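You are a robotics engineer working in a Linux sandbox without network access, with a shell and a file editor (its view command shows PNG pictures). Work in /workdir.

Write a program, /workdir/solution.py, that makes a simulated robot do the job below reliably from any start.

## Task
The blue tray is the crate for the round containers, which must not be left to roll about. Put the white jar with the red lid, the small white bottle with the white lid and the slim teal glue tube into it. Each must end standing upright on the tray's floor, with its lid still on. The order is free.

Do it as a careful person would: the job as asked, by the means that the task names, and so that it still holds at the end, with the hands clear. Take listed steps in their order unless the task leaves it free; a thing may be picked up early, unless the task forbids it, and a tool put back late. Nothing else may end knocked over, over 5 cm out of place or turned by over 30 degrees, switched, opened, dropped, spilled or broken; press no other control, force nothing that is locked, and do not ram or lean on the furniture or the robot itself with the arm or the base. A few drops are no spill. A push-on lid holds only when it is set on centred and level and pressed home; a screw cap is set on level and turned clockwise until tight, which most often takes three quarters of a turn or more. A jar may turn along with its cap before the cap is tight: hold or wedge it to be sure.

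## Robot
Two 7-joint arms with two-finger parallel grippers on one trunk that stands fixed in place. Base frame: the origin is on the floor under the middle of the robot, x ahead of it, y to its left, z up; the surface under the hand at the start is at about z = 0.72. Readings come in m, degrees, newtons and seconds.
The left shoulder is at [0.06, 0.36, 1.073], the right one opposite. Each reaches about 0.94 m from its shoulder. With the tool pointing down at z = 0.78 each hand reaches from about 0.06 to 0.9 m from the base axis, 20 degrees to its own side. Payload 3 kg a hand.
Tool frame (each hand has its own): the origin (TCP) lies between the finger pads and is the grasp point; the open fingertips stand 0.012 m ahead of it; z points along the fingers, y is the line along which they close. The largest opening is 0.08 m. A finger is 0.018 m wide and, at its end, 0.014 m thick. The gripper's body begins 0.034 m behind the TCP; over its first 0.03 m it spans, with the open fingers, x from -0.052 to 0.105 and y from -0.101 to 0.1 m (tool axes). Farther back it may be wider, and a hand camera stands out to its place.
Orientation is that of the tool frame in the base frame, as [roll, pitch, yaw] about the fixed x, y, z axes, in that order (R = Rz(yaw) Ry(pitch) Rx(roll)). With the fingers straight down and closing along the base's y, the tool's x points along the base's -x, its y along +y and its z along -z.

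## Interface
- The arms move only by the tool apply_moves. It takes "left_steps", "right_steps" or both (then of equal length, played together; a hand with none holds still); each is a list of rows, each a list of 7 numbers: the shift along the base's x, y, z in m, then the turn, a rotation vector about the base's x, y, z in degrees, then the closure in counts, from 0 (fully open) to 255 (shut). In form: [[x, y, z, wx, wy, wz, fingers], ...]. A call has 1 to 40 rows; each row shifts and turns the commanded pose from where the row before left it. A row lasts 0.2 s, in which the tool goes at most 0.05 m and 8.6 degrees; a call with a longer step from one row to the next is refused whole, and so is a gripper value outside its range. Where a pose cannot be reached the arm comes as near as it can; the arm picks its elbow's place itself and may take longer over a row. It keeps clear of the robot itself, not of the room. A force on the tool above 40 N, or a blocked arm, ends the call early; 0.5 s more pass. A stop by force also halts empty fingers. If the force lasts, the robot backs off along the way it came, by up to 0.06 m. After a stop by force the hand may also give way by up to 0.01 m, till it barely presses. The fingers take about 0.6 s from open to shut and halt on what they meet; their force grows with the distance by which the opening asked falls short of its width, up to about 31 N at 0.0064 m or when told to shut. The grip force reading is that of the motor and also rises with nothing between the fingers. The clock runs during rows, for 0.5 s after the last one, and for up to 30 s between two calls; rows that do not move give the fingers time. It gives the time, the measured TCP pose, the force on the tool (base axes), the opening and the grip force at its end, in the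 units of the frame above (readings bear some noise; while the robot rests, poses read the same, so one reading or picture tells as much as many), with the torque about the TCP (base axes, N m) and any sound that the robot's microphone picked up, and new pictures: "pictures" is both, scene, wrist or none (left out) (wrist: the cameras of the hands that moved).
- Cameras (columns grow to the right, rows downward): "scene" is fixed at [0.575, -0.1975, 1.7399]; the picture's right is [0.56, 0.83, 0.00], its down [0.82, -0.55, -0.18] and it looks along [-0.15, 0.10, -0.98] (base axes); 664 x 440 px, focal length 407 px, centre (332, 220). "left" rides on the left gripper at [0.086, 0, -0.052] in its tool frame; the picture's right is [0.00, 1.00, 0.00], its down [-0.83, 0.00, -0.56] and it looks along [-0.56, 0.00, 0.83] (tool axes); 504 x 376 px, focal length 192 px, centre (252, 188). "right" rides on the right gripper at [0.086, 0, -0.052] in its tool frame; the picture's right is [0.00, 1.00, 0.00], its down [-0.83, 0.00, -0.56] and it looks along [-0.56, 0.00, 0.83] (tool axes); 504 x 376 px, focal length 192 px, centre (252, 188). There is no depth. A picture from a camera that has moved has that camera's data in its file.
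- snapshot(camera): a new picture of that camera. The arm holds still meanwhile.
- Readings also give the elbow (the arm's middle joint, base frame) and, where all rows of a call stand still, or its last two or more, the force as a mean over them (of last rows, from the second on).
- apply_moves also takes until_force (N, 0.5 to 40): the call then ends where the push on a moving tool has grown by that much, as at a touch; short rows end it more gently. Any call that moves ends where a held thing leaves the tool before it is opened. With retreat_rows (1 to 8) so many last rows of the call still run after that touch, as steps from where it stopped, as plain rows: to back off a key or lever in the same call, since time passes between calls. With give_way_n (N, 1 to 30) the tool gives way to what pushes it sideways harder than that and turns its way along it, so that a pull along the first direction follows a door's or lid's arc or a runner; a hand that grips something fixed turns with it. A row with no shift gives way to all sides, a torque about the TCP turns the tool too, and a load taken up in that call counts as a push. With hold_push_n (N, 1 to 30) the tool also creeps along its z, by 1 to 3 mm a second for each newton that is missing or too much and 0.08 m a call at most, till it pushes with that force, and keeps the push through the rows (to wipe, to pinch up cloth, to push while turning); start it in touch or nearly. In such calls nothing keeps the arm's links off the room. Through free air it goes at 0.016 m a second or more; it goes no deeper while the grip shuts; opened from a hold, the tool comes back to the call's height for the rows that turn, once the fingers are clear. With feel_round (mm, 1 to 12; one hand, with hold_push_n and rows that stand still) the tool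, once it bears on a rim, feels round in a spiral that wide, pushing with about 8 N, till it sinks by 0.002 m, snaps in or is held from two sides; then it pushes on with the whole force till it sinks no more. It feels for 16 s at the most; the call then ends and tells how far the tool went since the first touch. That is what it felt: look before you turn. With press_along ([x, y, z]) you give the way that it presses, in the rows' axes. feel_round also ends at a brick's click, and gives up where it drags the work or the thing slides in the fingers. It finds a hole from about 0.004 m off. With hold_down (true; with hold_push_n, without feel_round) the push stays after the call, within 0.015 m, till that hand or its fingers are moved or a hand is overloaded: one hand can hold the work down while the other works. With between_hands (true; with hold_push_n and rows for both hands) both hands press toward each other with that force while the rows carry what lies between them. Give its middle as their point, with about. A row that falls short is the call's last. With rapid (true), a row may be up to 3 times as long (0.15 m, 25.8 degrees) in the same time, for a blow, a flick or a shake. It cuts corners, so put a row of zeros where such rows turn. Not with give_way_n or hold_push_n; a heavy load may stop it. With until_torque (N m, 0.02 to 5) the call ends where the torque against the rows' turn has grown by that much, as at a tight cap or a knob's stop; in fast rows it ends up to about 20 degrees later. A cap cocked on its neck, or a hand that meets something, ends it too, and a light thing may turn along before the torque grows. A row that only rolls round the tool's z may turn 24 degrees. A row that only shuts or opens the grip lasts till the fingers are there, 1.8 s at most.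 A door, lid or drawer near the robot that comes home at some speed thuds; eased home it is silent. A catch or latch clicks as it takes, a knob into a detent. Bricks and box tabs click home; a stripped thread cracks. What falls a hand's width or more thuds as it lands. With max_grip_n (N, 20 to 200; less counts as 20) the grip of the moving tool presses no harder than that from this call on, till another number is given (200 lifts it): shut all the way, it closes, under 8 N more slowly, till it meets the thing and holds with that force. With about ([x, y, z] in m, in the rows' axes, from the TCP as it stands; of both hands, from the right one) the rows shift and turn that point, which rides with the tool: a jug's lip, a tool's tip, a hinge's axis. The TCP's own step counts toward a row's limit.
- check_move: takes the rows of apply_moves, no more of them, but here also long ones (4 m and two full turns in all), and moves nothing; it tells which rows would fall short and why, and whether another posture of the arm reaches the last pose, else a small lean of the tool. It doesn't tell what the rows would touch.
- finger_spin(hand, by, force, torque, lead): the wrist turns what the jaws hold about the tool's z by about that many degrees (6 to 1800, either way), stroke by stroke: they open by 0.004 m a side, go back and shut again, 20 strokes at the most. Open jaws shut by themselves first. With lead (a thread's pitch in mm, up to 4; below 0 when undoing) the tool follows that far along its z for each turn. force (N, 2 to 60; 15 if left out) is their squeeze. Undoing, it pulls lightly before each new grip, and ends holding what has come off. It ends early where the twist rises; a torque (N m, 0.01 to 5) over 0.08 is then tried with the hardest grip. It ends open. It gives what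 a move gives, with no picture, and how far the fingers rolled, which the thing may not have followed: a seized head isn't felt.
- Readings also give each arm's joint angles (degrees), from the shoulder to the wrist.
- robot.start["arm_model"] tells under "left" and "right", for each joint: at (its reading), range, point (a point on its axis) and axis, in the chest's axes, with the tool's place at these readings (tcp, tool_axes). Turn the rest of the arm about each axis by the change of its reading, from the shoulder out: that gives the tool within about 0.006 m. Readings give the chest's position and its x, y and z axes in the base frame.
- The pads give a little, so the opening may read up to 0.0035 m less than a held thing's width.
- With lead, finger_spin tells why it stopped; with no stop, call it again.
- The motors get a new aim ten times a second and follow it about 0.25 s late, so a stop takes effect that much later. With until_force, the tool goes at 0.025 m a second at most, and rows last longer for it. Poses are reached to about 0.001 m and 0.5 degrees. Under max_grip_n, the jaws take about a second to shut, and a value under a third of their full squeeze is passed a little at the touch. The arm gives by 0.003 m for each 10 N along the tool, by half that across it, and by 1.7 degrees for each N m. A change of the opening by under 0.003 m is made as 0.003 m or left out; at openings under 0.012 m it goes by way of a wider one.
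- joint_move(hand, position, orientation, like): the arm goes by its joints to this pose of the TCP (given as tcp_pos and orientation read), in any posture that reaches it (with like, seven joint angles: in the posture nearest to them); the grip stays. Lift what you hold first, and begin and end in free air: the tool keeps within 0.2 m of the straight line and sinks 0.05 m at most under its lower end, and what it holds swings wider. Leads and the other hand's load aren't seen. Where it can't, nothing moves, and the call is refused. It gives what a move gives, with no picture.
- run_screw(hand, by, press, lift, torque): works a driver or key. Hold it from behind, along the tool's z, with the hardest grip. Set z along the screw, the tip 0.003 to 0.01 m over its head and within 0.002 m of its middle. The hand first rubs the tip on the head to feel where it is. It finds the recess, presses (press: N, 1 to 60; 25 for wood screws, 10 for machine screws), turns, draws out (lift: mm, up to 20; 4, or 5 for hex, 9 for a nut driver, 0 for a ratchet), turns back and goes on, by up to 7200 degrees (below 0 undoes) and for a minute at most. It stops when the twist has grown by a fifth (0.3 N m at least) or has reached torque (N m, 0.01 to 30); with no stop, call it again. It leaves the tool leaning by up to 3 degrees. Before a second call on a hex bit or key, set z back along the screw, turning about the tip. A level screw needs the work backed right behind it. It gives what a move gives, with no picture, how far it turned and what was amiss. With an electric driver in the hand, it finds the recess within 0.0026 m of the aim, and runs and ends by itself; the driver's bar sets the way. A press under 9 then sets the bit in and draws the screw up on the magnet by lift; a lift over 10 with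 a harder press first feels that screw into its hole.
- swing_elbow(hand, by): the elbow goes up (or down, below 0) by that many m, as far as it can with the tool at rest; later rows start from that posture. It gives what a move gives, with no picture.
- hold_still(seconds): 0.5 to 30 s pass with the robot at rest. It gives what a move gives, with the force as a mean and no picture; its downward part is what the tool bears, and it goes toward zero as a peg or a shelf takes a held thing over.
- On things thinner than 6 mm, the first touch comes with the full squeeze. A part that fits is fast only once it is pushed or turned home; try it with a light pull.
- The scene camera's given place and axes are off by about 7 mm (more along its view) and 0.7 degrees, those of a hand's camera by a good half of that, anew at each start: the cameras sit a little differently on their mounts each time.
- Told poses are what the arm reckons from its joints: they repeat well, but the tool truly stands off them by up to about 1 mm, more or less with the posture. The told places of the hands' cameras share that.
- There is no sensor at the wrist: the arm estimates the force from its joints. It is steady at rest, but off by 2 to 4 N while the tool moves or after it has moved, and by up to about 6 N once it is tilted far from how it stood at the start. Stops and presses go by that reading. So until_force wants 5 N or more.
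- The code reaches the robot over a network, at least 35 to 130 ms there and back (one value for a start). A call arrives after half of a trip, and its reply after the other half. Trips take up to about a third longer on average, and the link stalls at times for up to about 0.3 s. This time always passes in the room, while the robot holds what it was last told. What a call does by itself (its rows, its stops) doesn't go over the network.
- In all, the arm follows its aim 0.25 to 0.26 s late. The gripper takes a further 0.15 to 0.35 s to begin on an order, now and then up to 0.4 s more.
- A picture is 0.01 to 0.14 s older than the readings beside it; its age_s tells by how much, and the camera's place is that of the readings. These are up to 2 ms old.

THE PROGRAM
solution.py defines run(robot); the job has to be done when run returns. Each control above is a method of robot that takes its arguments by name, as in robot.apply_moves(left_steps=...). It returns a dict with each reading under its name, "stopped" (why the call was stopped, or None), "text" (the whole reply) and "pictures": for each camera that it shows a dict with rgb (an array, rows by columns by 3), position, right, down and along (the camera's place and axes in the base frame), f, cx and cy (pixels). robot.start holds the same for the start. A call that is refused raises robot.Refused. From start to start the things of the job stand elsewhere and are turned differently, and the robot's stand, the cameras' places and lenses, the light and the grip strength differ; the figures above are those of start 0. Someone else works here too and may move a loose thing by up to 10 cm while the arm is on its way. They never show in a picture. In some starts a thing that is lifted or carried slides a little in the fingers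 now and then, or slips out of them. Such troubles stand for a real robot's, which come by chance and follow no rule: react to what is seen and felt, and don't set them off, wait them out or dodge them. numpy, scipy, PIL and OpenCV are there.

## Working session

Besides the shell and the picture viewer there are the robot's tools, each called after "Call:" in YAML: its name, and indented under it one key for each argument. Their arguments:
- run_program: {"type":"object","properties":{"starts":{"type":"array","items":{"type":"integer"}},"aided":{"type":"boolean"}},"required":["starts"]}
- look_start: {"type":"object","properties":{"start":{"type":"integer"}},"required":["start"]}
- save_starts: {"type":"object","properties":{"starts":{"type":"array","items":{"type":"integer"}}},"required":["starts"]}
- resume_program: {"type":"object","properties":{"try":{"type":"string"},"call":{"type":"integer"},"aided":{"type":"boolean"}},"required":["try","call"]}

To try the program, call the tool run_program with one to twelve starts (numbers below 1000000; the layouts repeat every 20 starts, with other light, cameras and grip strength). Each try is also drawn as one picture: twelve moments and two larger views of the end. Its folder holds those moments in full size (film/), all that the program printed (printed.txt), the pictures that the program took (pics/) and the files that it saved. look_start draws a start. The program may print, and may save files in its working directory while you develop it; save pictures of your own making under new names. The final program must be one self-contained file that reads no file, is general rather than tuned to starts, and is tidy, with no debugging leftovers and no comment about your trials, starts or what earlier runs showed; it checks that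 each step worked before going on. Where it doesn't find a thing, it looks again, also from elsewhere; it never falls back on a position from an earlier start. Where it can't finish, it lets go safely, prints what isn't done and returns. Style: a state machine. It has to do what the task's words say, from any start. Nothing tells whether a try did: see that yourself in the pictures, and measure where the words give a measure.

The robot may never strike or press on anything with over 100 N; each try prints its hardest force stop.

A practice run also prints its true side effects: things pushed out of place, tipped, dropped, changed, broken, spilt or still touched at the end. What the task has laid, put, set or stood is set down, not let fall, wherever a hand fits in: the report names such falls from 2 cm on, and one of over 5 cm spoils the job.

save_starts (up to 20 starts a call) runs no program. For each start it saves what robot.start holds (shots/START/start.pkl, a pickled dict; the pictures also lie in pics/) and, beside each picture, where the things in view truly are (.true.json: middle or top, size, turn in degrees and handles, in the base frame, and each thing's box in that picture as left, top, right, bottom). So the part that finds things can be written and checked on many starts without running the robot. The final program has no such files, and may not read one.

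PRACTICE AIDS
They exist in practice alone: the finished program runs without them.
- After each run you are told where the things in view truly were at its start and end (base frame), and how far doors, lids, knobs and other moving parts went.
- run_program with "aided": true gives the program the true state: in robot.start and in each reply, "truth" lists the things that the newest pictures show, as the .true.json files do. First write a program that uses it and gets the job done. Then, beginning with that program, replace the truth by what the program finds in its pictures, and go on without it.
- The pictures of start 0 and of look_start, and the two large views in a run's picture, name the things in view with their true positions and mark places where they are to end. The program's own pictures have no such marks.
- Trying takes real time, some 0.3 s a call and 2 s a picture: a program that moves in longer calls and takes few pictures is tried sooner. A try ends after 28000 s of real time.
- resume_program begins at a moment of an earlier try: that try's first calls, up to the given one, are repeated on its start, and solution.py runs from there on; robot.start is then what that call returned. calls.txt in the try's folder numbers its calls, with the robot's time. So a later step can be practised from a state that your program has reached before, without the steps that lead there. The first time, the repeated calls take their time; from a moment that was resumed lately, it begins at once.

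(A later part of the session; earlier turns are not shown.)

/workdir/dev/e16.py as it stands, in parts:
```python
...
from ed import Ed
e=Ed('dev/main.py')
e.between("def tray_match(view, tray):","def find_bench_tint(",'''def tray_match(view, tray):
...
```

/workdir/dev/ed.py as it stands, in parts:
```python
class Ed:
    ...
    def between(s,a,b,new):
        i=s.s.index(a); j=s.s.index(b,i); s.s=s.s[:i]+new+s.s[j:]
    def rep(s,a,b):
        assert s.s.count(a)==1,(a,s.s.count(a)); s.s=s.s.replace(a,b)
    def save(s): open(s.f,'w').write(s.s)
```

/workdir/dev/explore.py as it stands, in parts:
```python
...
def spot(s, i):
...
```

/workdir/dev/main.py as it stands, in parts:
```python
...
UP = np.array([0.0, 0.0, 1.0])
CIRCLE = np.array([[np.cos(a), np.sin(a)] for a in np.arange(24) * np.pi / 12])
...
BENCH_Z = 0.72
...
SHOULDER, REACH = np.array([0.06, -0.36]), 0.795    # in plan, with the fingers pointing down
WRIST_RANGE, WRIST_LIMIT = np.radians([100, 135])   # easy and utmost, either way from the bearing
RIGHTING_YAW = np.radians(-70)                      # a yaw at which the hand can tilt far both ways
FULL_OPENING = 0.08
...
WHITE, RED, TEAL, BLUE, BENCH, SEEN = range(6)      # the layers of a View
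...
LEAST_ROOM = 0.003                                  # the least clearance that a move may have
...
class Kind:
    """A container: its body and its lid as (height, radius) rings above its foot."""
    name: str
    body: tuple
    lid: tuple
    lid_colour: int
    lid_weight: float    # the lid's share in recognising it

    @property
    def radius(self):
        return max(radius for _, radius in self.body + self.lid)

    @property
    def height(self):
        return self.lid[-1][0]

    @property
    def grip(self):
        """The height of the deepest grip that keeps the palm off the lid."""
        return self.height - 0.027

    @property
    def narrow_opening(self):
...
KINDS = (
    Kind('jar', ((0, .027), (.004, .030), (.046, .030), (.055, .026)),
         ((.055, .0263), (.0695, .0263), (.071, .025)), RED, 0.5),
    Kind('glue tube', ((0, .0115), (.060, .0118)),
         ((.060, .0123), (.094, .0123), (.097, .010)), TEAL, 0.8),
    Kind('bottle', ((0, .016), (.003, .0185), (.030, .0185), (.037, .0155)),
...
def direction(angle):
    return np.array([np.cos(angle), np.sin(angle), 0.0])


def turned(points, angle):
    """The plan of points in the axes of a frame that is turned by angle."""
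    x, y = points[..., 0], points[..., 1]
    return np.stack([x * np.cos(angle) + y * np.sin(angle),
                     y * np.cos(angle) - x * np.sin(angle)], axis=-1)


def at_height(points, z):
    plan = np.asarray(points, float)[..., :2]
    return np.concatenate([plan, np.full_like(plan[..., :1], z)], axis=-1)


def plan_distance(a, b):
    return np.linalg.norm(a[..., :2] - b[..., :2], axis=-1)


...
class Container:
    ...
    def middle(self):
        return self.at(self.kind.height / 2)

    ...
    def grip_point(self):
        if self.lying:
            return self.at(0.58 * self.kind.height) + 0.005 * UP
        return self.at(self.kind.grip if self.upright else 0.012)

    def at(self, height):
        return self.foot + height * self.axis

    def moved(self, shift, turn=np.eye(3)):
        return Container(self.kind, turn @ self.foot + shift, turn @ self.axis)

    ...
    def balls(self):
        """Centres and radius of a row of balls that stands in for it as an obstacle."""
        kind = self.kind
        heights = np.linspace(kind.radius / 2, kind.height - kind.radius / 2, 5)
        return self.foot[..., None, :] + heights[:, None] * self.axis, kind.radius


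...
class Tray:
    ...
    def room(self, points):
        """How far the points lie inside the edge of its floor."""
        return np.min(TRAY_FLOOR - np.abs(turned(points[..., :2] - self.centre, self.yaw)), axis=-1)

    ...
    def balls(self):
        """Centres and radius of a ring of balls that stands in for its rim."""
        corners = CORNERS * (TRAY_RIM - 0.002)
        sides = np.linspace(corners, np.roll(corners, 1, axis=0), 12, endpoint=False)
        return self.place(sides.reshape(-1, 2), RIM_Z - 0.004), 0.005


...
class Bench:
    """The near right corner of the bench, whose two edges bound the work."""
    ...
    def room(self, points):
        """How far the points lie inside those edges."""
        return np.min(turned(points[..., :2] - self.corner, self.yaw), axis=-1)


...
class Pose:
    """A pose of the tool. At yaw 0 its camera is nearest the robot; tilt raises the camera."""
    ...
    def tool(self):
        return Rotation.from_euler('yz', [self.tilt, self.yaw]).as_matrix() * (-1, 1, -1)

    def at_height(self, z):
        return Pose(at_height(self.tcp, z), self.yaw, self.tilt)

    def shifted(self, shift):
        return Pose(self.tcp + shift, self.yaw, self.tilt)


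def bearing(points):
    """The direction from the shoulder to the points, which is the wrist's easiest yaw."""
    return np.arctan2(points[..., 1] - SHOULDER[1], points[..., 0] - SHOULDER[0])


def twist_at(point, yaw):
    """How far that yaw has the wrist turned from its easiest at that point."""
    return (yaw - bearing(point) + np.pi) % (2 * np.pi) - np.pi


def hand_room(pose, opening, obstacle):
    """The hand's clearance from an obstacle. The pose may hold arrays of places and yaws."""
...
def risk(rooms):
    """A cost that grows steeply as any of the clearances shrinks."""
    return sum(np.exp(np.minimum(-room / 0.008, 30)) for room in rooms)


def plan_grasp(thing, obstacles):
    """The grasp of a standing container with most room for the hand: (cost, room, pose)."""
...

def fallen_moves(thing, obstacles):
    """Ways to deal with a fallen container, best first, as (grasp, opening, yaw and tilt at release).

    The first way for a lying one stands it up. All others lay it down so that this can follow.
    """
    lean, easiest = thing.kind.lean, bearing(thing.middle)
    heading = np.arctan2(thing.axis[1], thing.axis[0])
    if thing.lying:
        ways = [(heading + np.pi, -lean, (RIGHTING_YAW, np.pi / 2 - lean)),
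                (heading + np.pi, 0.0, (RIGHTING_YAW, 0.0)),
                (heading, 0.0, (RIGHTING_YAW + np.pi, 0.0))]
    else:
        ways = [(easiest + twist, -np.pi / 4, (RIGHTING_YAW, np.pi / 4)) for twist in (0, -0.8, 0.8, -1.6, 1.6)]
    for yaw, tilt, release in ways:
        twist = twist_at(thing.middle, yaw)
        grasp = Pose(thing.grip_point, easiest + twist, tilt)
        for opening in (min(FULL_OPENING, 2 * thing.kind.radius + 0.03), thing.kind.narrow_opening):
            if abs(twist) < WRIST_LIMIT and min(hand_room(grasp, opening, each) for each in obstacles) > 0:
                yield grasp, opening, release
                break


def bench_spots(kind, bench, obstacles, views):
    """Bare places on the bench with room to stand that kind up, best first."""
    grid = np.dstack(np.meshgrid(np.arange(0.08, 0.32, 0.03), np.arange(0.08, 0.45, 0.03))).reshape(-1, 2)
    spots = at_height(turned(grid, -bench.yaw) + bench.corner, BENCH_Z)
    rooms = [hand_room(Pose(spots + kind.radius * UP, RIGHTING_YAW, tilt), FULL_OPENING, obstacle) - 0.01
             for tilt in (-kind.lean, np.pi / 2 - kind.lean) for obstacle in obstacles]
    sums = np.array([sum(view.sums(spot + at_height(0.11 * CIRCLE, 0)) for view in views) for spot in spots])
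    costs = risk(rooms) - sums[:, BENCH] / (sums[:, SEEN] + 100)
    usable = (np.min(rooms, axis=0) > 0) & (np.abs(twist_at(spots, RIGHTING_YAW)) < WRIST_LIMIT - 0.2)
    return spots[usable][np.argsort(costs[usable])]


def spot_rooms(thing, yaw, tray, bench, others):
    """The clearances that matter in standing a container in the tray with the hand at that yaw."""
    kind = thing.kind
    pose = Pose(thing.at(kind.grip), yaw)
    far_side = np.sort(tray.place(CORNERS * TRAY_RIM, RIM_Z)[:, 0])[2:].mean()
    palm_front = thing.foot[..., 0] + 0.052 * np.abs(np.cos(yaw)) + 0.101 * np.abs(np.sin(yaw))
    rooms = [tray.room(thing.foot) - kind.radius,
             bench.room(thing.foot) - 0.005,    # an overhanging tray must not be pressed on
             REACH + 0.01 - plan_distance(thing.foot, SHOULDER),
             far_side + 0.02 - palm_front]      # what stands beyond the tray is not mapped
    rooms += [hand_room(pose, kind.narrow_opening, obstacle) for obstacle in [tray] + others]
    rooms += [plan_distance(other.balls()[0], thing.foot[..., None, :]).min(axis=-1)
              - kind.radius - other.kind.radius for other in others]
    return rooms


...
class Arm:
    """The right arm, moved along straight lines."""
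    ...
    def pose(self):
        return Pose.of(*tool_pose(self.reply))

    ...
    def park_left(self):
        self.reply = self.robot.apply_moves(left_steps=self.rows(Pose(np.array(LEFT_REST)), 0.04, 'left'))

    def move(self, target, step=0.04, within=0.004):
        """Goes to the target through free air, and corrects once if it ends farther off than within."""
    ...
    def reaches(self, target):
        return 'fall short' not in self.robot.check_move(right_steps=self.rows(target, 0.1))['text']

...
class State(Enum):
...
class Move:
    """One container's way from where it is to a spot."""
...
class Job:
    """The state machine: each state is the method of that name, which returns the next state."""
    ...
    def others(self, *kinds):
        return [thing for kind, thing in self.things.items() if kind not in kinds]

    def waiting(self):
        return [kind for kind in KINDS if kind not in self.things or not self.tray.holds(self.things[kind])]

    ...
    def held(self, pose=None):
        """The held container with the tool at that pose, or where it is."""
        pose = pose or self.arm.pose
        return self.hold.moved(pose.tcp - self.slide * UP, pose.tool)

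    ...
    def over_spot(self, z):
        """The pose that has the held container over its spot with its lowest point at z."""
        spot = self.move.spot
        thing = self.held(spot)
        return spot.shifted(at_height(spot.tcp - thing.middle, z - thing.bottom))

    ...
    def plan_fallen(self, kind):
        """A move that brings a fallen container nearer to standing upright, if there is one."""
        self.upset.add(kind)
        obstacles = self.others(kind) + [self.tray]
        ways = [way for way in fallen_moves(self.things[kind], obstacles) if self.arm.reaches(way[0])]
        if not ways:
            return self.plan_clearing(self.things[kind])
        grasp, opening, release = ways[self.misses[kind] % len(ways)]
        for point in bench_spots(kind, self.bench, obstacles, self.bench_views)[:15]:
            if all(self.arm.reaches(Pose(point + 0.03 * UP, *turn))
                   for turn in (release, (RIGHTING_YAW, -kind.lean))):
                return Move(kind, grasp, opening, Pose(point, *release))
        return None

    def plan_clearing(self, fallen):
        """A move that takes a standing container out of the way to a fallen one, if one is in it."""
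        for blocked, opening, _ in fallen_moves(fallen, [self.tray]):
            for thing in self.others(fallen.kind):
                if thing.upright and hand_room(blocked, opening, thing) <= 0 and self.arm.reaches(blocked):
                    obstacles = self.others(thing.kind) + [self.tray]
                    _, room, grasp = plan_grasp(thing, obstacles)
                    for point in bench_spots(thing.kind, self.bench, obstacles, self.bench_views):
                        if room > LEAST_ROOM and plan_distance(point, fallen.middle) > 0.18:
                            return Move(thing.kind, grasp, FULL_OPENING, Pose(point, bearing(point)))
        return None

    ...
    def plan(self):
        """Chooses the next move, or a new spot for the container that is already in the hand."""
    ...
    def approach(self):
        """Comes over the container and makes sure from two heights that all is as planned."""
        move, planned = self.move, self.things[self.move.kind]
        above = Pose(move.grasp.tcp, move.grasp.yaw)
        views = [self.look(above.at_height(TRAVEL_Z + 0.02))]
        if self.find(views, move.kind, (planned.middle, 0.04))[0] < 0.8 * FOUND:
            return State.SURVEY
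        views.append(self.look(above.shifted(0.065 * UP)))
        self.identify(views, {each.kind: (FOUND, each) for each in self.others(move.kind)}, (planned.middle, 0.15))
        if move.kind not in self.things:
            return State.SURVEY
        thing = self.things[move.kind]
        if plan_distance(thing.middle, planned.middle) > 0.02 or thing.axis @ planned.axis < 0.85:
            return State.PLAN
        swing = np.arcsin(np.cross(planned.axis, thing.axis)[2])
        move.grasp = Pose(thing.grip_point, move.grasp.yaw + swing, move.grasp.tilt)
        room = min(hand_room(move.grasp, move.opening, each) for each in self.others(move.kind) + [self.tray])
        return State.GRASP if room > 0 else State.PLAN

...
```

```bash
cd /workdir && cat dev/t28.py; echo ------; cat dev/t22.py; echo ------; cat dev/t21.py; echo -----; cat dev/ed.py; echo ----; cat dev/tail.py; echo; echo -----; cat dev/stage_drop.py; cat dev/br.sh; ls runs | tail -15
```

```text
import sys; sys.path.insert(0,'dev')
from main import *
J,G,B=KINDS
tray=Tray(np.array([.596,-.153]),np.radians(-172)); bench=Bench(np.array([.281,-.289]),0.)
obs={'tray':tray,'jar':Container(J,at_height((.632,-.187),FLOOR_Z),UP),'bottle':Container(B,at_height((.573,-.101),FLOOR_Z),UP)}
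grid = np.dstack(np.meshgrid(np.arange(0.08, 0.32, 0.03), np.arange(0.08, 0.45, 0.03)))
spots = at_height(grid+bench.corner,BENCH_Z); np.set_printoptions(linewidth=200)
for tilt in (-G.lean,np.pi/2-G.lean):
    r=np.min([hand_room(Pose(spots+G.radius*UP,RIGHTING_YAW,tilt),FULL_OPENING,o)-.01 for o in obs.values()],axis=0)
    print(np.int32(r.T*1000))
print(np.int32(np.degrees(twist_at(spots,RIGHTING_YAW))).T)
------
import sys,time; sys.path.insert(0,'dev')
from main import *
J,G,B=KINDS
rng=np.random.default_rng(int(sys.argv[1])); t0=time.time(); n=0; worst=[]
class R: start={}
while time.time()-t0<400:
    j=np.array([rng.choice([.381,.431,.481]),rng.choice([.087,.137,.187])])
    tray=Tray(j+(rng.uniform(.15,.37),rng.uniform(-.34,-.28)),rng.integers(2)*np.pi/2+rng.uniform(-.4,.4))
    g=j+(rng.uniform(-.13,.11),rng.uniform(-.39,.1))
    b=j+(0,-.15)
    if tray.room(g)>-0.045 or np.linalg.norm(g-j)<.062 or np.linalg.norm(g-b)<.048 or tray.room(b)>-0.05: continue
    job=Job(R); job.tray=tray; job.bench=Bench(j+(-.15,-.426),0.)
    job.things={k:Container(k,at_height(p,BENCH_Z),UP) for k,p in ((J,j),(G,g),(B,b))}
    n+=1; rooms=[]
    while job.waiting():
        if job.plan() is not State.APPROACH:
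            print('FAIL',np.round(j,3),np.round(g-j,3),np.round(tray.centre-j,3),round(np.degrees(tray.yaw)),[k.name for k in job.waiting()],flush=True); break
        m=job.move; th=Container(m.kind,m.spot.tcp,UP)
        rooms.append(min(min(hand_room(m.grasp,m.opening,o) for o in job.others(m.kind)+[tray]),min(spot_rooms(th,m.spot.yaw,tray,job.bench,job.others(m.kind)))))
        job.things[m.kind]=th
    worst.append(min(rooms,default=0))
print(n,np.round(np.percentile(worst,[0,2,10,50])*1000,1))
------
import glob,re,sys,pickle
import numpy as np
seen={}
for f in sorted(glob.glob('runs/0*/out.txt')):
    s=int(re.search(r'start(\d+)',f)[1])%20; t=open(f).read()
    b=re.search(r'bench Bench\(corner=array\(\[(.*?)\]\), yaw=(?:np.float64\()?([-\d.e]+)',t); tr=re.search(r'truth (\[\(.*)',t[t.find('PLAN')-900:])
    if b and tr and s not in seen:
        T={a:np.array(c) for a,c,_ in eval(tr[1])}
        if len(T)==4:
            seen[s]=1; j=T['bead'][:2]
            print(s,j,'corner',np.round(np.array(eval(b[1]))-j,3),round(float(b[2]),2),'glue',np.round(T['glue'][:2]-j,3),'tray',np.round(T['sort'][:2]-j,3))
-----
class Ed:
    def __init__(s,f): s.f=f; s.s=open(f).read()
    def between(s,a,b,new):
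        i=s.s.index(a); j=s.s.index(b,i); s.s=s.s[:i]+new+s.s[j:]
    def rep(s,a,b):
        assert s.s.count(a)==1,(a,s.s.count(a)); s.s=s.s.replace(a,b)
    def save(s): open(s.f,'w').write(s.s)
----


# ======== development logging
import pickle as _pk, traceback as _tb, time as _time
_LOG = []; _T = {}
def _say(*a):
    open('out.txt', 'a').write(' '.join(str(x) for x in a) + '\n')
class _Proxy:
    def __init__(s, r): s._r = r; s.start = r.start; s.Refused = r.Refused; s.state = ''
    def __getattr__(s, n):
        f = getattr(s._r, n)
        def g(*a, **k):
            rep = f(*a, **k)
            if 'right_tcp_pos' in rep:
                if rep.get('pictures'):
                    for t in rep.get('truth') or []:
                        if 'centre' in t: _T[t['name']] = t
                    _LOG.append((s.state, dict(rep), dict(_T)))
                _say('   ', '#%d' % (len(_LOG) - 1) if rep.get('pictures') else '', n[:5], len(k.get('right_steps', [])), 't', rep['time'], rep['right_tcp_pos'], rep['right_orientation'], 'gap', rep['right_finger_gap'], 'F', rep['right_contact_force'], (rep.get('stopped') or '')[:110], [x for x in rep['text'].split('\n') if x.startswith('heard')] or '')
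                if rep.get('pictures') and _T:
                    _say('        truth', [(m[:4], _T[m]['centre'], _T[m]['tilt']) for m in ('bead pot', 'glue stick', 'pill bottle', 'sorting tray') if m in _T])
            elif n == 'check_move': _say('    check', np.round(np.sum(k['right_steps'], axis=0)[:6], 3), rep['text'][:400].replace('\n', ' / '))
            return rep
        return g
def _wrap_fn(name):
    f = globals()[name]
    def g(*a, **k):
        r = f(*a, **k)
        if name == 'find_mount_error': _say('      mount', r)
        elif name == 'find_bench': _say('      bench', r)
        elif name == 'plan_spots': _say('      spots', [k.name for k in a[0]], round(r[0], 3), round(float(r[1]), 4), np.round(r[2].tcp, 3), round(float(np.degrees(r[2].yaw))))
        elif name == 'find_slide': _say('      slide', a[1].kind.name, round(float(r[0]), 2), round(float(r[1]), 4))
        elif name == 'find_tray': _say('      tray', round(float(r[0]), 2), r[1] and (np.round(r[1].centre, 4), round(float(np.degrees(r[1].yaw)), 1)))
        else: _say('     ', name[5:12], a[1].name, round(float(r[0]), 2), r[1] and (np.round(r[1].foot, 4), np.round(r[1].axis, 2)))
        return r
    globals()[name] = g
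for _n in ('find_container', 'find_slide', 'find_tray', 'find_bench', 'find_mount_error', 'plan_spots'): _wrap_fn(_n)
def _wrap_state(name):
    f = getattr(Job, name)
    def g(self):
        self.robot.state = name + (' ' + self.move.kind.name if self.move else ''); _say(self.robot.state.upper())
        try: return f(self)
        except Interrupted as e: _say('  !!', e); raise
    setattr(Job, name, g)
for _s in State:
    if hasattr(Job, _s.name.lower()): _wrap_state(_s.name.lower())
_sap = Job.spot_as_planned
def _spot(self, view):
    r = _sap(self, view)
    m, p = climb(lambda place: tray_match(view, Tray(place[:2], place[2] / 0.1)), at_height(self.tray.centre, self.tray.yaw * 0.1), 0.01)
    f = view.sums(self.move.spot.tcp + at_height(CIRCLE * (self.move.kind.radius + 0.004), 0))
    _say('      spotcheck', r, round(float(tray_match(view, self.tray)), 2), round(float(m), 2), np.round((p[:2] - self.tray.centre) * 1000), round(float(f[BLUE] / (f[SEEN] + 1)), 2), round(float(f[SEEN])))
    return r
Job.spot_as_planned = _spot
def run(robot):
    try:
        job = Job(_Proxy(robot))
        globals().get('_before', lambda j: None)(job)
        job.run()
    except Exception:
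        _say(_tb.format_exc()); raise
    finally:
        _pk.dump(_LOG, open('log.pkl', 'wb'))

-----


# ======== staged drops (development only)
def _before(job):
    seed = int(job.robot.start['pictures']['scene']['rgb'].sum()) % 100003
    rng = np.random.default_rng(seed)
    todo = {KINDS[rng.choice(_KINDS)]: rng.uniform(*_RANGE)}
    _say('      staged', {k.name: round(v, 2) for k, v in todo.items()})
    real = Job.carry
    def carry(self):
        if self.hold.kind in todo:
            share = min(1, max(0, todo.pop(self.hold.kind)))
            a, b = self.arm.pose, self.over_spot(max(self.carrying_height(), self.held().bottom))
            self.arm.move(Pose(a.tcp + share * (b.tcp - a.tcp), a.yaw + share * (b.yaw - a.yaw), 0), 0.03)
            a = self.arm.pose; z = a.tcp[2] - self.held().bottom + BENCH_Z + _H
            self.arm.move(Pose(at_height(a.tcp, z), a.yaw, rng.choice([-1, 1]) * _TILT), 0.03)
            _say('  !! staged drop', self.hold.kind.name, round(share, 2))
            self.arm.set_opening(self.hold.kind.narrow_opening); self.arm.set_opening(0)
        return real(self)
    Job.carry = carry
python dev/brief.py "$@" | sed 's/, /,/g; s/0\././g' | awk '/^==/{delete s} {k=$0; gsub(/#[0-9]+/,"",k); sub(/\| seen.*/,"",k); if(!(k in s)) print; s[k]=1}' | cut -c1-230
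019_start117
027_start117
027_start122
027_start123
027_start124
027_start125
027_start126
027_start127
027_start128
027_start129
027_start130
027_start131
027_start132
028_start130
029_start130
```

```bash
cd /workdir && cp dev/main.py dev/main_v4.py && cat > dev/e1.py <<'EOF'
import sys; sys.path.insert(0,'dev')
from ed import Ed
e=Ed('dev/main.py')
e.between('def fallen_moves(', 'def spot_rooms(', '''def fallen_moves(thing, obstacles):
    """Ways to deal with a fallen container, best first, as (grasp, opening, poses over its new spot).

    The first way for a lying one stands it up. All others lay it down so that this can follow.
    The first of the poses lets it go, and a second takes it up again.
    """
    kind, easiest = thing.kind, bearing(thing.middle)
    heading = np.arctan2(thing.axis[1], thing.axis[0])
    low = kind.radius * UP
    again = Pose(low, RIGHTING_YAW, -kind.lean)
    if thing.lying:
        ways = [(heading + np.pi, -kind.lean, [Pose(kind.side_grip * UP, RIGHTING_YAW, np.pi / 2 - kind.lean)]),
                (heading + np.pi, 0.0, [Pose(low, RIGHTING_YAW), again]),
                (heading, 0.0, [Pose(low, RIGHTING_YAW + np.pi), again])]
    else:
        ways = [(easiest + twist, -np.pi / 4, [Pose(low, RIGHTING_YAW, np.pi / 4), again])
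                for twist in (0, -0.8, 0.8, -1.6, 1.6)]
    for yaw, tilt, poses in ways:
        twist = twist_at(thing.middle, yaw)
        grasp = Pose(thing.grip_point, easiest + twist, tilt)
        for opening in (min(FULL_OPENING, 2 * kind.radius + 0.03), kind.narrow_opening):
            if abs(twist) < WRIST_LIMIT and min(hand_room(grasp, opening, each) for each in obstacles) > 0:
                yield grasp, opening, poses
                break


def bench_spots(kind, poses, bench, obstacles, views):
    """Bare places on the bench with room for that kind and for the hand at poses over it, best first."""
    grid = np.dstack(np.meshgrid(np.arange(0.07, 0.32, 0.03), np.arange(0.08, 0.45, 0.03))).reshape(-1, 2)
    spots = at_height(turned(grid, -bench.yaw) + bench.corner, BENCH_Z)
    rooms = [hand_room(pose.shifted(spots), FULL_OPENING, each) - 0.01 for pose in poses for each in obstacles]
    rooms += [plan_distance(centres, spots[:, None]).min(axis=-1) - radius - kind.height / 2 - 0.02
              for centres, radius in (each.balls() for each in obstacles)]
    sums = np.array([sum(view.sums(spot + at_height(0.11 * CIRCLE, 0)) for view in views) for spot in spots])
    costs = risk(rooms) - sums[:, BENCH] / (sums[:, SEEN] + 100)
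    twists = [np.abs(twist_at(spots, pose.yaw)) for pose in poses]
    usable = (np.min(rooms, axis=0) > 0) & (np.max(twists, axis=0) < WRIST_LIMIT - 0.2)
    return spots[usable][np.argsort(costs[usable])]


''')
e.rep('''    @property
    def narrow_opening(self):''','''    @property
    def side_grip(self):
        """How far from its foot it is taken when it lies."""
        return 0.58 * self.height

    @property
    def narrow_opening(self):''')
e.rep("self.at(0.58 * self.kind.height) + 0.005 * UP","self.at(self.kind.side_grip) + 0.005 * UP")
e.between('''        if not ways:
            return self.plan_clearing''','''    def plan_clearing(''','''        first = self.misses[kind] % max(len(ways), 1)
        for grasp, opening, poses in ways[first:] + ways[:first]:
            for point in bench_spots(kind, poses, self.bench, obstacles, self.bench_views)[:15]:
                if all(self.arm.reaches(pose.shifted(point)) for pose in poses):
                    return Move(kind, grasp, opening, Pose(point, poses[0].yaw, poses[0].tilt))
        return self.plan_clearing(self.things[kind])

''')
e.rep('''                    for point in bench_spots(thing.kind, self.bench, obstacles, self.bench_views):
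                        if room > LEAST_ROOM and plan_distance(point, fallen.middle) > 0.18:
                            return Move(thing.kind, grasp, FULL_OPENING, Pose(point, bearing(point)))''',
'''                    poses = [Pose(thing.kind.grip * UP)]
                    for point in bench_spots(thing.kind, poses, self.bench, obstacles, self.bench_views):
                        if room > LEAST_ROOM and plan_distance(point, fallen.middle) > 0.18:
                            return Move(thing.kind, grasp, FULL_OPENING, Pose(point))''')
e.save()
EOF
python dev/e1.py
cat > dev/t29.py <<'EOF'
# Monte Carlo: a container falls on the bench at some stage; does the planner bring the job to its end?
import sys,time; sys.path.insert(0,'dev')
from main import *
J,G,B=KINDS
rng=np.random.default_rng(int(sys.argv[1])); t0=time.time(); n=0; res=Counter()
class R: start={}
class V:
    def sums(s,p):
        c=p.mean(axis=0); o=np.zeros(6); o[SEEN]=1000
        bad=max(0,1-np.linalg.norm(c[:2]-(j+(.269,-.052)))/.22)+max(0,1-np.linalg.norm(c[:2]-(j+(.174,.091)))/.17)
        o[BENCH]=1000*(1-bad); return o
Arm.reaches=lambda s,p: plan_distance(p.tcp,SHOULDER)<REACH+.01
while time.time()-t0<float(sys.argv[2]):
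    j=np.array([rng.choice([.381,.431,.481]),rng.choice([.087,.137,.187])])
    tray=Tray(j+(rng.uniform(.15,.37) if rng.random()<.4 else rng.uniform(.15,.22),rng.uniform(-.34,-.28)),rng.integers(2)*np.pi/2+rng.uniform(-.4,.4))
    g=j+(rng.uniform(-.13,.11),rng.uniform(-.39,.1))
    b=j+(0,-.15)
    if tray.room(g)>-0.045 or np.linalg.norm(g-j)<.062 or np.linalg.norm(g-b)<.048 or tray.room(b)>-0.05: continue
    job=Job(R); job.tray=tray; job.bench=Bench(j+(-.15,-.426),0.); job.bench_views=[V()]
    job.things={k:Container(k,at_height(p,BENCH_Z),UP) for k,p in ((J,j),(G,g),(B,b))}
    n+=1; victim=KINDS[rng.choice([0,1,1,1,2])]; steps=0; fell=None
    while job.waiting() and steps<12:
        steps+=1
        if job.plan() is not State.APPROACH: break
        m=job.move; k=m.kind; old=job.things[k]
        if k is victim and not fell:
            for _ in range(100):
                h=direction(rng.uniform(0,7)); c=old.middle+rng.normal(0,.04,3)
                th=Container(k,at_height(c,BENCH_Z+k.radius)-h*k.height/2,h)
                if job.bench.room(c)>.02 and tray.room(th.balls()[0]).max()<-.011-k.radius and all(plan_distance(th.balls()[0],o.foot).min()>k.radius+o.kind.radius for o in job.others(k)): break
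            job.things[k]=fell=th; continue
        c=np.diag([1,0,1])@m.grasp.tool.T
        job.hold=old.moved(-c@m.grasp.tcp,c); job.hold.axis=m.grasp.tool.T@old.axis; job.slide=0
        job.things[k]=job.held(job.over_spot(m.spot.tcp[2])); job.hold=None
    ok=not job.waiting(); res[ok,steps if ok else 0]+=1
    if not ok:
        th=job.things[victim]; ob=job.others(victim)+[tray]
        print('FAIL',steps,victim.name,'jar',j,'tray',np.round(tray.centre-j,3),round(np.degrees(tray.yaw)),'at',np.round(th.middle[:2]-j,3),np.round(th.axis,2),'wait',[k.name for k in job.waiting()],'ways',[(round(np.degrees(w[0].tilt)),len(bench_spots(victim,w[2],job.bench,ob,[V()]))) for w in fallen_moves(th,ob)],flush=True)
print(n,sorted(res.items()))
EOF
nproc; for s in 1 2 3 4; do OMP_NUM_THREADS=1 python dev/t29.py $s 200 > /tmp/t29_$s.txt 2>&1 & done; wait; cat /tmp/t29_*.txt | cut -c1-250
```

```text
2
FAIL 4 glue tube jar [0.431 0.187] tray [ 0.208 -0.287] -12 at [ 0.049 -0.285] [0.74 0.68 0.  ] wait ['glue tube'] ways []
FAIL 4 glue tube jar [0.381 0.187] tray [ 0.17  -0.293] 71 at [ 0.088 -0.123] [0.93 0.37 0.  ] wait ['glue tube'] ways []
FAIL 12 jar jar [0.381 0.137] tray [ 0.161 -0.317] -19 at [ 0.04  -0.016] [-0.34  0.94  0.  ] wait ['jar', 'glue tube', 'bottle'] ways [(-20, 0), (0, 19), (0, 15)]
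FAIL 4 glue tube jar [0.431 0.187] tray [ 0.17  -0.282] 83 at [ 0.026 -0.228] [-0.35 -0.94  0.  ] wait ['glue tube'] ways []
FAIL 4 glue tube jar [0.431 0.187] tray [ 0.198 -0.288] 10 at [ 0.051 -0.33 ] [0.57 0.82 0.  ] wait ['glue tube'] ways []
49 [((False, 0), 5), ((True, 5), 24), ((True, 6), 17), ((True, 7), 3)]
FAIL 4 glue tube jar [0.481 0.137] tray [ 0.175 -0.301] 20 at [ 0.025 -0.279] [-0.23  0.97  0.  ] wait ['glue tube'] ways []
FAIL 4 bottle jar [0.381 0.087] tray [ 0.155 -0.321] 10 at [ 0.105 -0.166] [0.4  0.92 0.  ] wait ['bottle'] ways []
FAIL 4 glue tube jar [0.481 0.187] tray [ 0.203 -0.297] 12 at [ 0.058 -0.154] [0.71 0.7  0.  ] wait ['glue tube'] ways []
FAIL 12 jar jar [0.431 0.137] tray [ 0.162 -0.282] -12 at [-0.08  -0.106] [-0.34  0.94  0.  ] wait ['jar', 'glue tube'] ways [(-20, 0), (0, 35), (0, 35)]
45 [((False, 0), 4), ((True, 5), 13), ((True, 6), 24), ((True, 7), 4)]
FAIL 4 bottle jar [0.431 0.137] tray [ 0.152 -0.289] 81 at [ 0.051 -0.147] [ 0.86 -0.51  0.  ] wait ['bottle'] ways []
46 [((False, 0), 1), ((True, 5), 17), ((True, 6), 21), ((True, 7), 7)]
FAIL 4 bottle jar [0.481 0.187] tray [ 0.179 -0.332] 18 at [ 0.041 -0.195] [ 0.99 -0.11  0.  ] wait ['bottle'] ways []
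48 [((False, 0), 1), ((True, 5), 22), ((True, 6), 23), ((True, 7), 2)]
```

```bash
cd /workdir && (cat dev/main.py; cat <<'EOF'


def run(robot):
    arm = Arm(robot); arm.park_left()
    out = open('out.txt', 'w')
    for start in (Pose(np.array([0.38, 0.02, 1.03])), Pose(np.array([0.42, -0.05, 0.86]), RIGHTING_YAW, -0.35)):
        arm.move(start)
        for yaw in (-70, -85, -100, -115):
            out.write(f'yaw {yaw}\n')
            for x in (0.31, 0.37, 0.43):
                line = ''
                for y in (-0.25, -0.18, -0.11, -0.04, 0.03, 0.10, 0.17):
                    line += ' Y' if arm.reaches(Pose(np.array([x, y, 0.761]), np.radians(yaw), np.radians(70))) else ' .'
                out.write(f'  {x} {line}\n')
    out.close()
EOF
) > solution.py
```

```text
(no output)
```

Call:
run_program:
  starts: [130]
  aided: true

```text
start 130: the program ran to its end; ended at 17 s after 171 calls; force stops 0; side effects: none; picture: runs/030_start130/film.png
truly, at the start (base frame, m): bead pot middle [0.431, 0.137, 0.754], turned -90.0 degrees; sorting tray top [0.596, -0.153, 0.724], turned -172.0 degrees; pill bottle middle [0.431, -0.013, 0.745], turned -90.0 degrees; glue stick middle [0.39, -0.148, 0.768], turned -37.0 degrees; bead pot lid middle [0.431, 0.137, 0.785], turned -90.0 degrees; clip box middle [0.605, 0.228, 0.733], turned -10.0 degrees; kitchen scale tare button middle [0.614, 0.03, 0.739], slid to -0.0 (shut 0.0, open 0.002); pill bottle lid middle [0.431, -0.013, 0.767], turned -90.0 degrees; long toy block middle [0.63, 0.31, 0.735], turned -65.0 degrees; kitchen scale middle [0.7, 0.085, 0.729], turned -90.0 degrees; sorting tray middle [0.596, -0.153, 0.74], turned -172.0 degrees; checker board middle [0.775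, 0.3, 0.725], turned -86.0 degrees; camera console plug middle [0.943, -0.185, 0.786], turned -90.0 degrees; CLR button middle [0.922, 0.13, 0.771], slid to -0.0 (shut 0.0, open 0.002); CAL button middle [0.922, 0.18, 0.771], slid to -0.0 (shut 0.0, open 0.002); SCAN button middle [0.922, 0.23, 0.771], slid to -0.0 (shut 0.0, open 0.002)
truly, at the end (base frame, m): bead pot middle [0.431, 0.137, 0.754], turned -90.0 degrees; sorting tray top [0.596, -0.153, 0.724], turned -172.0 degrees; pill bottle middle [0.431, -0.013, 0.745], turned -90.0 degrees; glue stick middle [0.39, -0.148, 0.768], turned -37.0 degrees; pill bottle lid middle [0.431, -0.013, 0.767], turned -90.0 degrees; bead pot lid middle [0.431, 0.137, 0.785], turned -90.0 degrees; kitchen scale tare button middle [0.614, 0.03, 0.739], slid to -0.0 (shut 0.0, open 0.002); sorting tray middle [0.596, -0.153, 0.74], turned -172.0 degrees; kitchen scale middle [0.7, 0.085, 0.729], turned -90.0 degrees; clip box middle [0.605, 0.228, 0.733], turned -10.0 degrees; long toy block middle [0.63, 0.31, 0.735], turned -65.0 degrees
truly, parts that move: kitchen scale tare button slides from 0 (shut) to 2 (open) mm: -0 at the start, -0 to -0 on the way, -0 at the end; CLR button slides from 0 (shut) to 2 (open) mm: -0 at the start, -0 to -0 on the way, -0 at the end; CAL button slides from 0 (shut) to 2 (open) mm: -0 at the start, -0 to -0 on the way, -0 at the end; SCAN button slides from 0 (shut) to 2 (open) mm: -0 at the start, -0 to -0 on the way, -0 at the end
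```

```bash
cd /workdir && cp dev/main_v4.py solution.py && cat runs/030_start130/out.txt
```

```text
yaw -70
  0.31  Y Y Y Y Y Y Y
  0.37  Y Y Y Y Y Y Y
  0.43  Y Y Y Y Y Y Y
yaw -85
  0.31  Y Y Y Y Y Y Y
  0.37  Y Y Y Y Y Y Y
  0.43  Y Y Y Y Y Y Y
yaw -100
  0.31  Y Y Y Y Y Y Y
  0.37  Y Y Y Y Y Y Y
  0.43  Y Y Y Y Y Y Y
yaw -115
  0.31  Y Y Y Y Y Y .
  0.37  Y Y Y Y Y Y .
  0.43  Y Y Y Y Y Y Y
yaw -70
  0.31  Y Y Y Y Y Y Y
  0.37  Y Y Y Y Y Y Y
  0.43  Y Y Y Y Y Y Y
yaw -85
  0.31  Y Y Y Y Y Y Y
  0.37  Y Y Y Y Y Y Y
  0.43  Y Y Y Y Y Y Y
yaw -100
  0.31  Y Y Y Y Y Y Y
  0.37  Y Y Y Y Y Y Y
  0.43  Y Y Y Y Y Y Y
yaw -115
  0.31  Y Y Y Y Y . .
  0.37  Y Y Y Y Y Y .
  0.43  Y Y Y Y Y Y Y
```

```bash
cd /workdir && cat > dev/t30.py <<'EOF'
import sys,time; sys.path.insert(0,'dev')
from main import *
J,G,B=KINDS
rng=np.random.default_rng(0)
for k in KINDS:
    c=Counter(); N=1500
    for _ in range(N):
        tray=Tray(np.array([.62,-.15]),rng.uniform(-.4,.4))
        while True:
            h=direction(rng.uniform(0,7)); m=np.array([rng.uniform(.40,.62),rng.uniform(-.2,.1),0])
            th=Container(k,at_height(m,BENCH_Z+k.radius)-h*k.height/2,h)
            d=-tray.room(th.balls()[0]).max()-.011-k.radius
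            if -0.004<d<0.08: break
        head=np.arctan2(h[1],h[0]); e=bearing(th.middle)
        def ok(shifts=(0,),dz=(0,),dy=(0,),tilts=(0,)):
            for s in shifts:
              for z in dz:
                for y in dy:
                  for t in tilts:
                    for yaw in (head,head+np.pi):
                        tw=twist_at(th.middle,yaw+y)
                        if abs(tw)<WRIST_LIMIT and hand_room(Pose(th.grip_point+s*k.height*h+z*UP,e+tw,t),k.narrow_opening,tray)>0: return True
            return False
        c['base']+=ok(); c['dz']+=ok(dz=(0,.005)); c['shift']+=ok(shifts=(0,-.33,.24) if k is G else (0,-.33)); c['yaw']+=ok(dy=(0,.25,-.25)); c['tilt']+=ok(tilts=(0,.5,-.5))
        c['dz+shift']+=ok(shifts=(0,-.33,.24) if k is G else (0,-.33),dz=(0,.005))
    print(k.name,{a:round(b/N,2) for a,b in c.items()})
EOF
python dev/t30.py
```

```text
jar {'base': 0.86, 'dz': 0.91, 'shift': 0.9, 'yaw': 0.9, 'tilt': 0.88, 'dz+shift': 0.93}
glue tube {'base': 0.77, 'dz': 0.85, 'shift': 0.86, 'yaw': 0.82, 'tilt': 0.81, 'dz+shift': 0.93}
bottle {'base': 0.81, 'dz': 0.81, 'shift': 0.86, 'yaw': 0.87, 'tilt': 0.83, 'dz+shift': 0.86}
```

```bash
cd /workdir && cat > dev/e2.py <<'EOF'
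import sys; sys.path.insert(0,'dev')
from ed import Ed
e=Ed('dev/main.py')
e.between('def fallen_moves(', 'def bench_spots(', '''def fallen_moves(thing, obstacles):
    """Ways to deal with a fallen container, best first, as (grasp, opening, poses over its new spot).

    The first of the poses lets it go. If that leaves it lying, a second is to take it up again.
    """
    kind, easiest = thing.kind, bearing(thing.middle)
    heading = np.arctan2(thing.axis[1], thing.axis[0])
    low = kind.radius * UP
    again = Pose(low, RIGHTING_YAW, -kind.lean)
    if thing.lying:
        ways = [(heading + np.pi, -kind.lean, [Pose(kind.side_grip * UP, yaw, np.pi / 2 - kind.lean)])
                for yaw in (RIGHTING_YAW, RIGHTING_YAW - 0.45)]
        ways += [(heading + np.pi, 0.0, [Pose(low, RIGHTING_YAW), again]),
                 (heading, 0.0, [Pose(low, RIGHTING_YAW + np.pi), again])]
    else:
        ways = [(easiest + twist, -np.pi / 4, [Pose(low, RIGHTING_YAW, np.pi / 4), again])
                for twist in (0, -0.8, 0.8, -1.6, 1.6)]
    openings = min(FULL_OPENING, 2 * kind.radius + 0.03), kind.narrow_opening
    shifts = np.zeros(3), 0.004 * UP, 0.004 * UP - 0.3 * kind.height * thing.axis
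    for yaw, tilt, poses in ways:
        twist = twist_at(thing.middle, yaw)
        for shift, opening in itertools.product(shifts[:1] if tilt else shifts, openings):
            grasp = Pose(thing.grip_point + shift, easiest + twist, tilt)
            if abs(twist) < WRIST_LIMIT and min(hand_room(grasp, opening, each) for each in obstacles) > 0:
                yield grasp, opening, poses
                break


''')
e.rep('''    twists = [np.abs(twist_at(spots, pose.yaw)) for pose in poses]
    usable = (np.min(rooms, axis=0) > 0) & (np.max(twists, axis=0) < WRIST_LIMIT - 0.2)
''','''    usable = (np.min(rooms, axis=0) > 0) & (np.abs(twist_at(spots, RIGHTING_YAW)) < WRIST_LIMIT - 0.2)
''')
e.rep("move.grasp = Pose(thing.grip_point, move.grasp.yaw + swing, move.grasp.tilt)",
      "move.grasp = Pose(move.grasp.tcp + thing.grip_point - planned.grip_point, move.grasp.yaw + swing, move.grasp.tilt)")
e.save()
EOF
python dev/e2.py; for s in 1 2; do OMP_NUM_THREADS=1 python dev/t29.py $s 300 > /tmp/t29_$s.txt 2>&1 & done; wait; cat /tmp/t29_[12].txt | cut -c1-250
```

```text
FAIL 4 glue tube jar [0.381 0.187] tray [ 0.17  -0.293] 71 at [ 0.088 -0.123] [0.93 0.37 0.  ] wait ['glue tube'] ways []
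FAIL 4 glue tube jar [0.431 0.187] tray [ 0.17  -0.282] 83 at [ 0.026 -0.228] [-0.35 -0.94  0.  ] wait ['glue tube'] ways []
170 [((False, 0), 2), ((True, 5), 64), ((True, 6), 90), ((True, 7), 13), ((True, 8), 1)]
FAIL 4 glue tube jar [0.481 0.137] tray [ 0.175 -0.301] 20 at [ 0.025 -0.279] [-0.23  0.97  0.  ] wait ['glue tube'] ways []
FAIL 4 bottle jar [0.381 0.087] tray [ 0.155 -0.321] 10 at [ 0.105 -0.166] [0.4  0.92 0.  ] wait ['bottle'] ways []
FAIL 4 glue tube jar [0.481 0.087] tray [ 0.354 -0.314] -14 at [0.045 0.211] [0.98 0.19 0.  ] wait ['glue tube'] ways [(0, 100)]
FAIL 4 glue tube jar [0.381 0.187] tray [ 0.159 -0.31 ] 3 at [ 0.042 -0.29 ] [ 0.11 -0.99  0.  ] wait ['glue tube'] ways []
FAIL 3 glue tube jar [0.381 0.137] tray [ 0.178 -0.284] 22 at [-0.027 -0.176] [ 0.74 -0.67  0.  ] wait ['glue tube', 'bottle'] ways []
FAIL 3 jar jar [0.481 0.087] tray [ 0.165 -0.284] 106 at [-0.007 -0.089] [0.92 0.4  0.  ] wait ['jar', 'bottle'] ways []
FAIL 12 jar jar [0.481 0.087] tray [ 0.19  -0.293] 72 at [-0.08   0.014] [-0.34  0.94  0.  ] wait ['jar', 'glue tube', 'bottle'] ways [(-20, 0), (-20, 0), (0, 34), (0, 23)]
169 [((False, 0), 7), ((True, 5), 64), ((True, 6), 86), ((True, 7), 12)]
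```

```bash
cd /workdir && cat > dev/t31.py <<'EOF'
import sys,time; sys.path.insert(0,'dev')
from main import *
J,G,B=KINDS
cases=[(G,(.381,.187),(.17,-.293),71,(.088,-.123),(.93,.37),0),(G,(.431,.187),(.17,-.282),83,(.026,-.228),(-.35,-.94),0),(G,(.481,.137),(.175,-.301),20,(.025,-.279),(-.23,.97),0),(G,(.381,.187),(.159,-.31),3,(.042,-.29),(.11,-.99),0),(G,(.381,.137),(.178,-.284),22,(-.027,-.176),(.74,-.67),1),(J,(.481,.087),(.165,-.284),106,(-.007,-.089),(.92,.4),1)]
for k,j,t,ty,at,h,bot in cases:
    j=np.array(j); tray=Tray(j+t,np.radians(ty)); h=at_height(np.array(h)/np.linalg.norm(h),0)
    th=Container(k,at_height(j+at,BENCH_Z+k.radius)-h*k.height/2,h)
    print(k.name,'gap to rim',round(-tray.room(th.balls()[0]).max()-.011-k.radius,3),'ways with tray alone',len(list(fallen_moves(th,[tray]))),end=' ')
    if bot:
        b=Container(B,at_height(j+(0,-.15),BENCH_Z),UP); print('bottle grasp',plan_grasp(b,[tray,th])[:2],end='')
    print()
EOF
python dev/t31.py
```

```text
glue tube gap to rim 0.012 ways with tray alone 0 
glue tube gap to rim 0.002 ways with tray alone 0 
glue tube gap to rim 0.016 ways with tray alone 0 
glue tube gap to rim 0.001 ways with tray alone 0 
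glue tube gap to rim 0.019 ways with tray alone 2 bottle grasp (np.float64(1.245981290726463), np.float64(0.0016200386825681945))
jar gap to rim 0.102 ways with tray alone 1 bottle grasp (np.float64(1.0662554808414677), np.float64(0.0))
```

```bash
cd /workdir && awk 'length>120' dev/main.py; (cat dev/main.py dev/tail.py dev/stage_drop.py; echo "_RANGE=(-1,0); _KINDS=[0,1,1,1,2]; _H=0.05; _TILT=0.45") > solution.py
```

```text
        move.grasp = Pose(move.grasp.tcp + thing.grip_point - planned.grip_point, move.grasp.yaw + swing, move.grasp.tilt)
```

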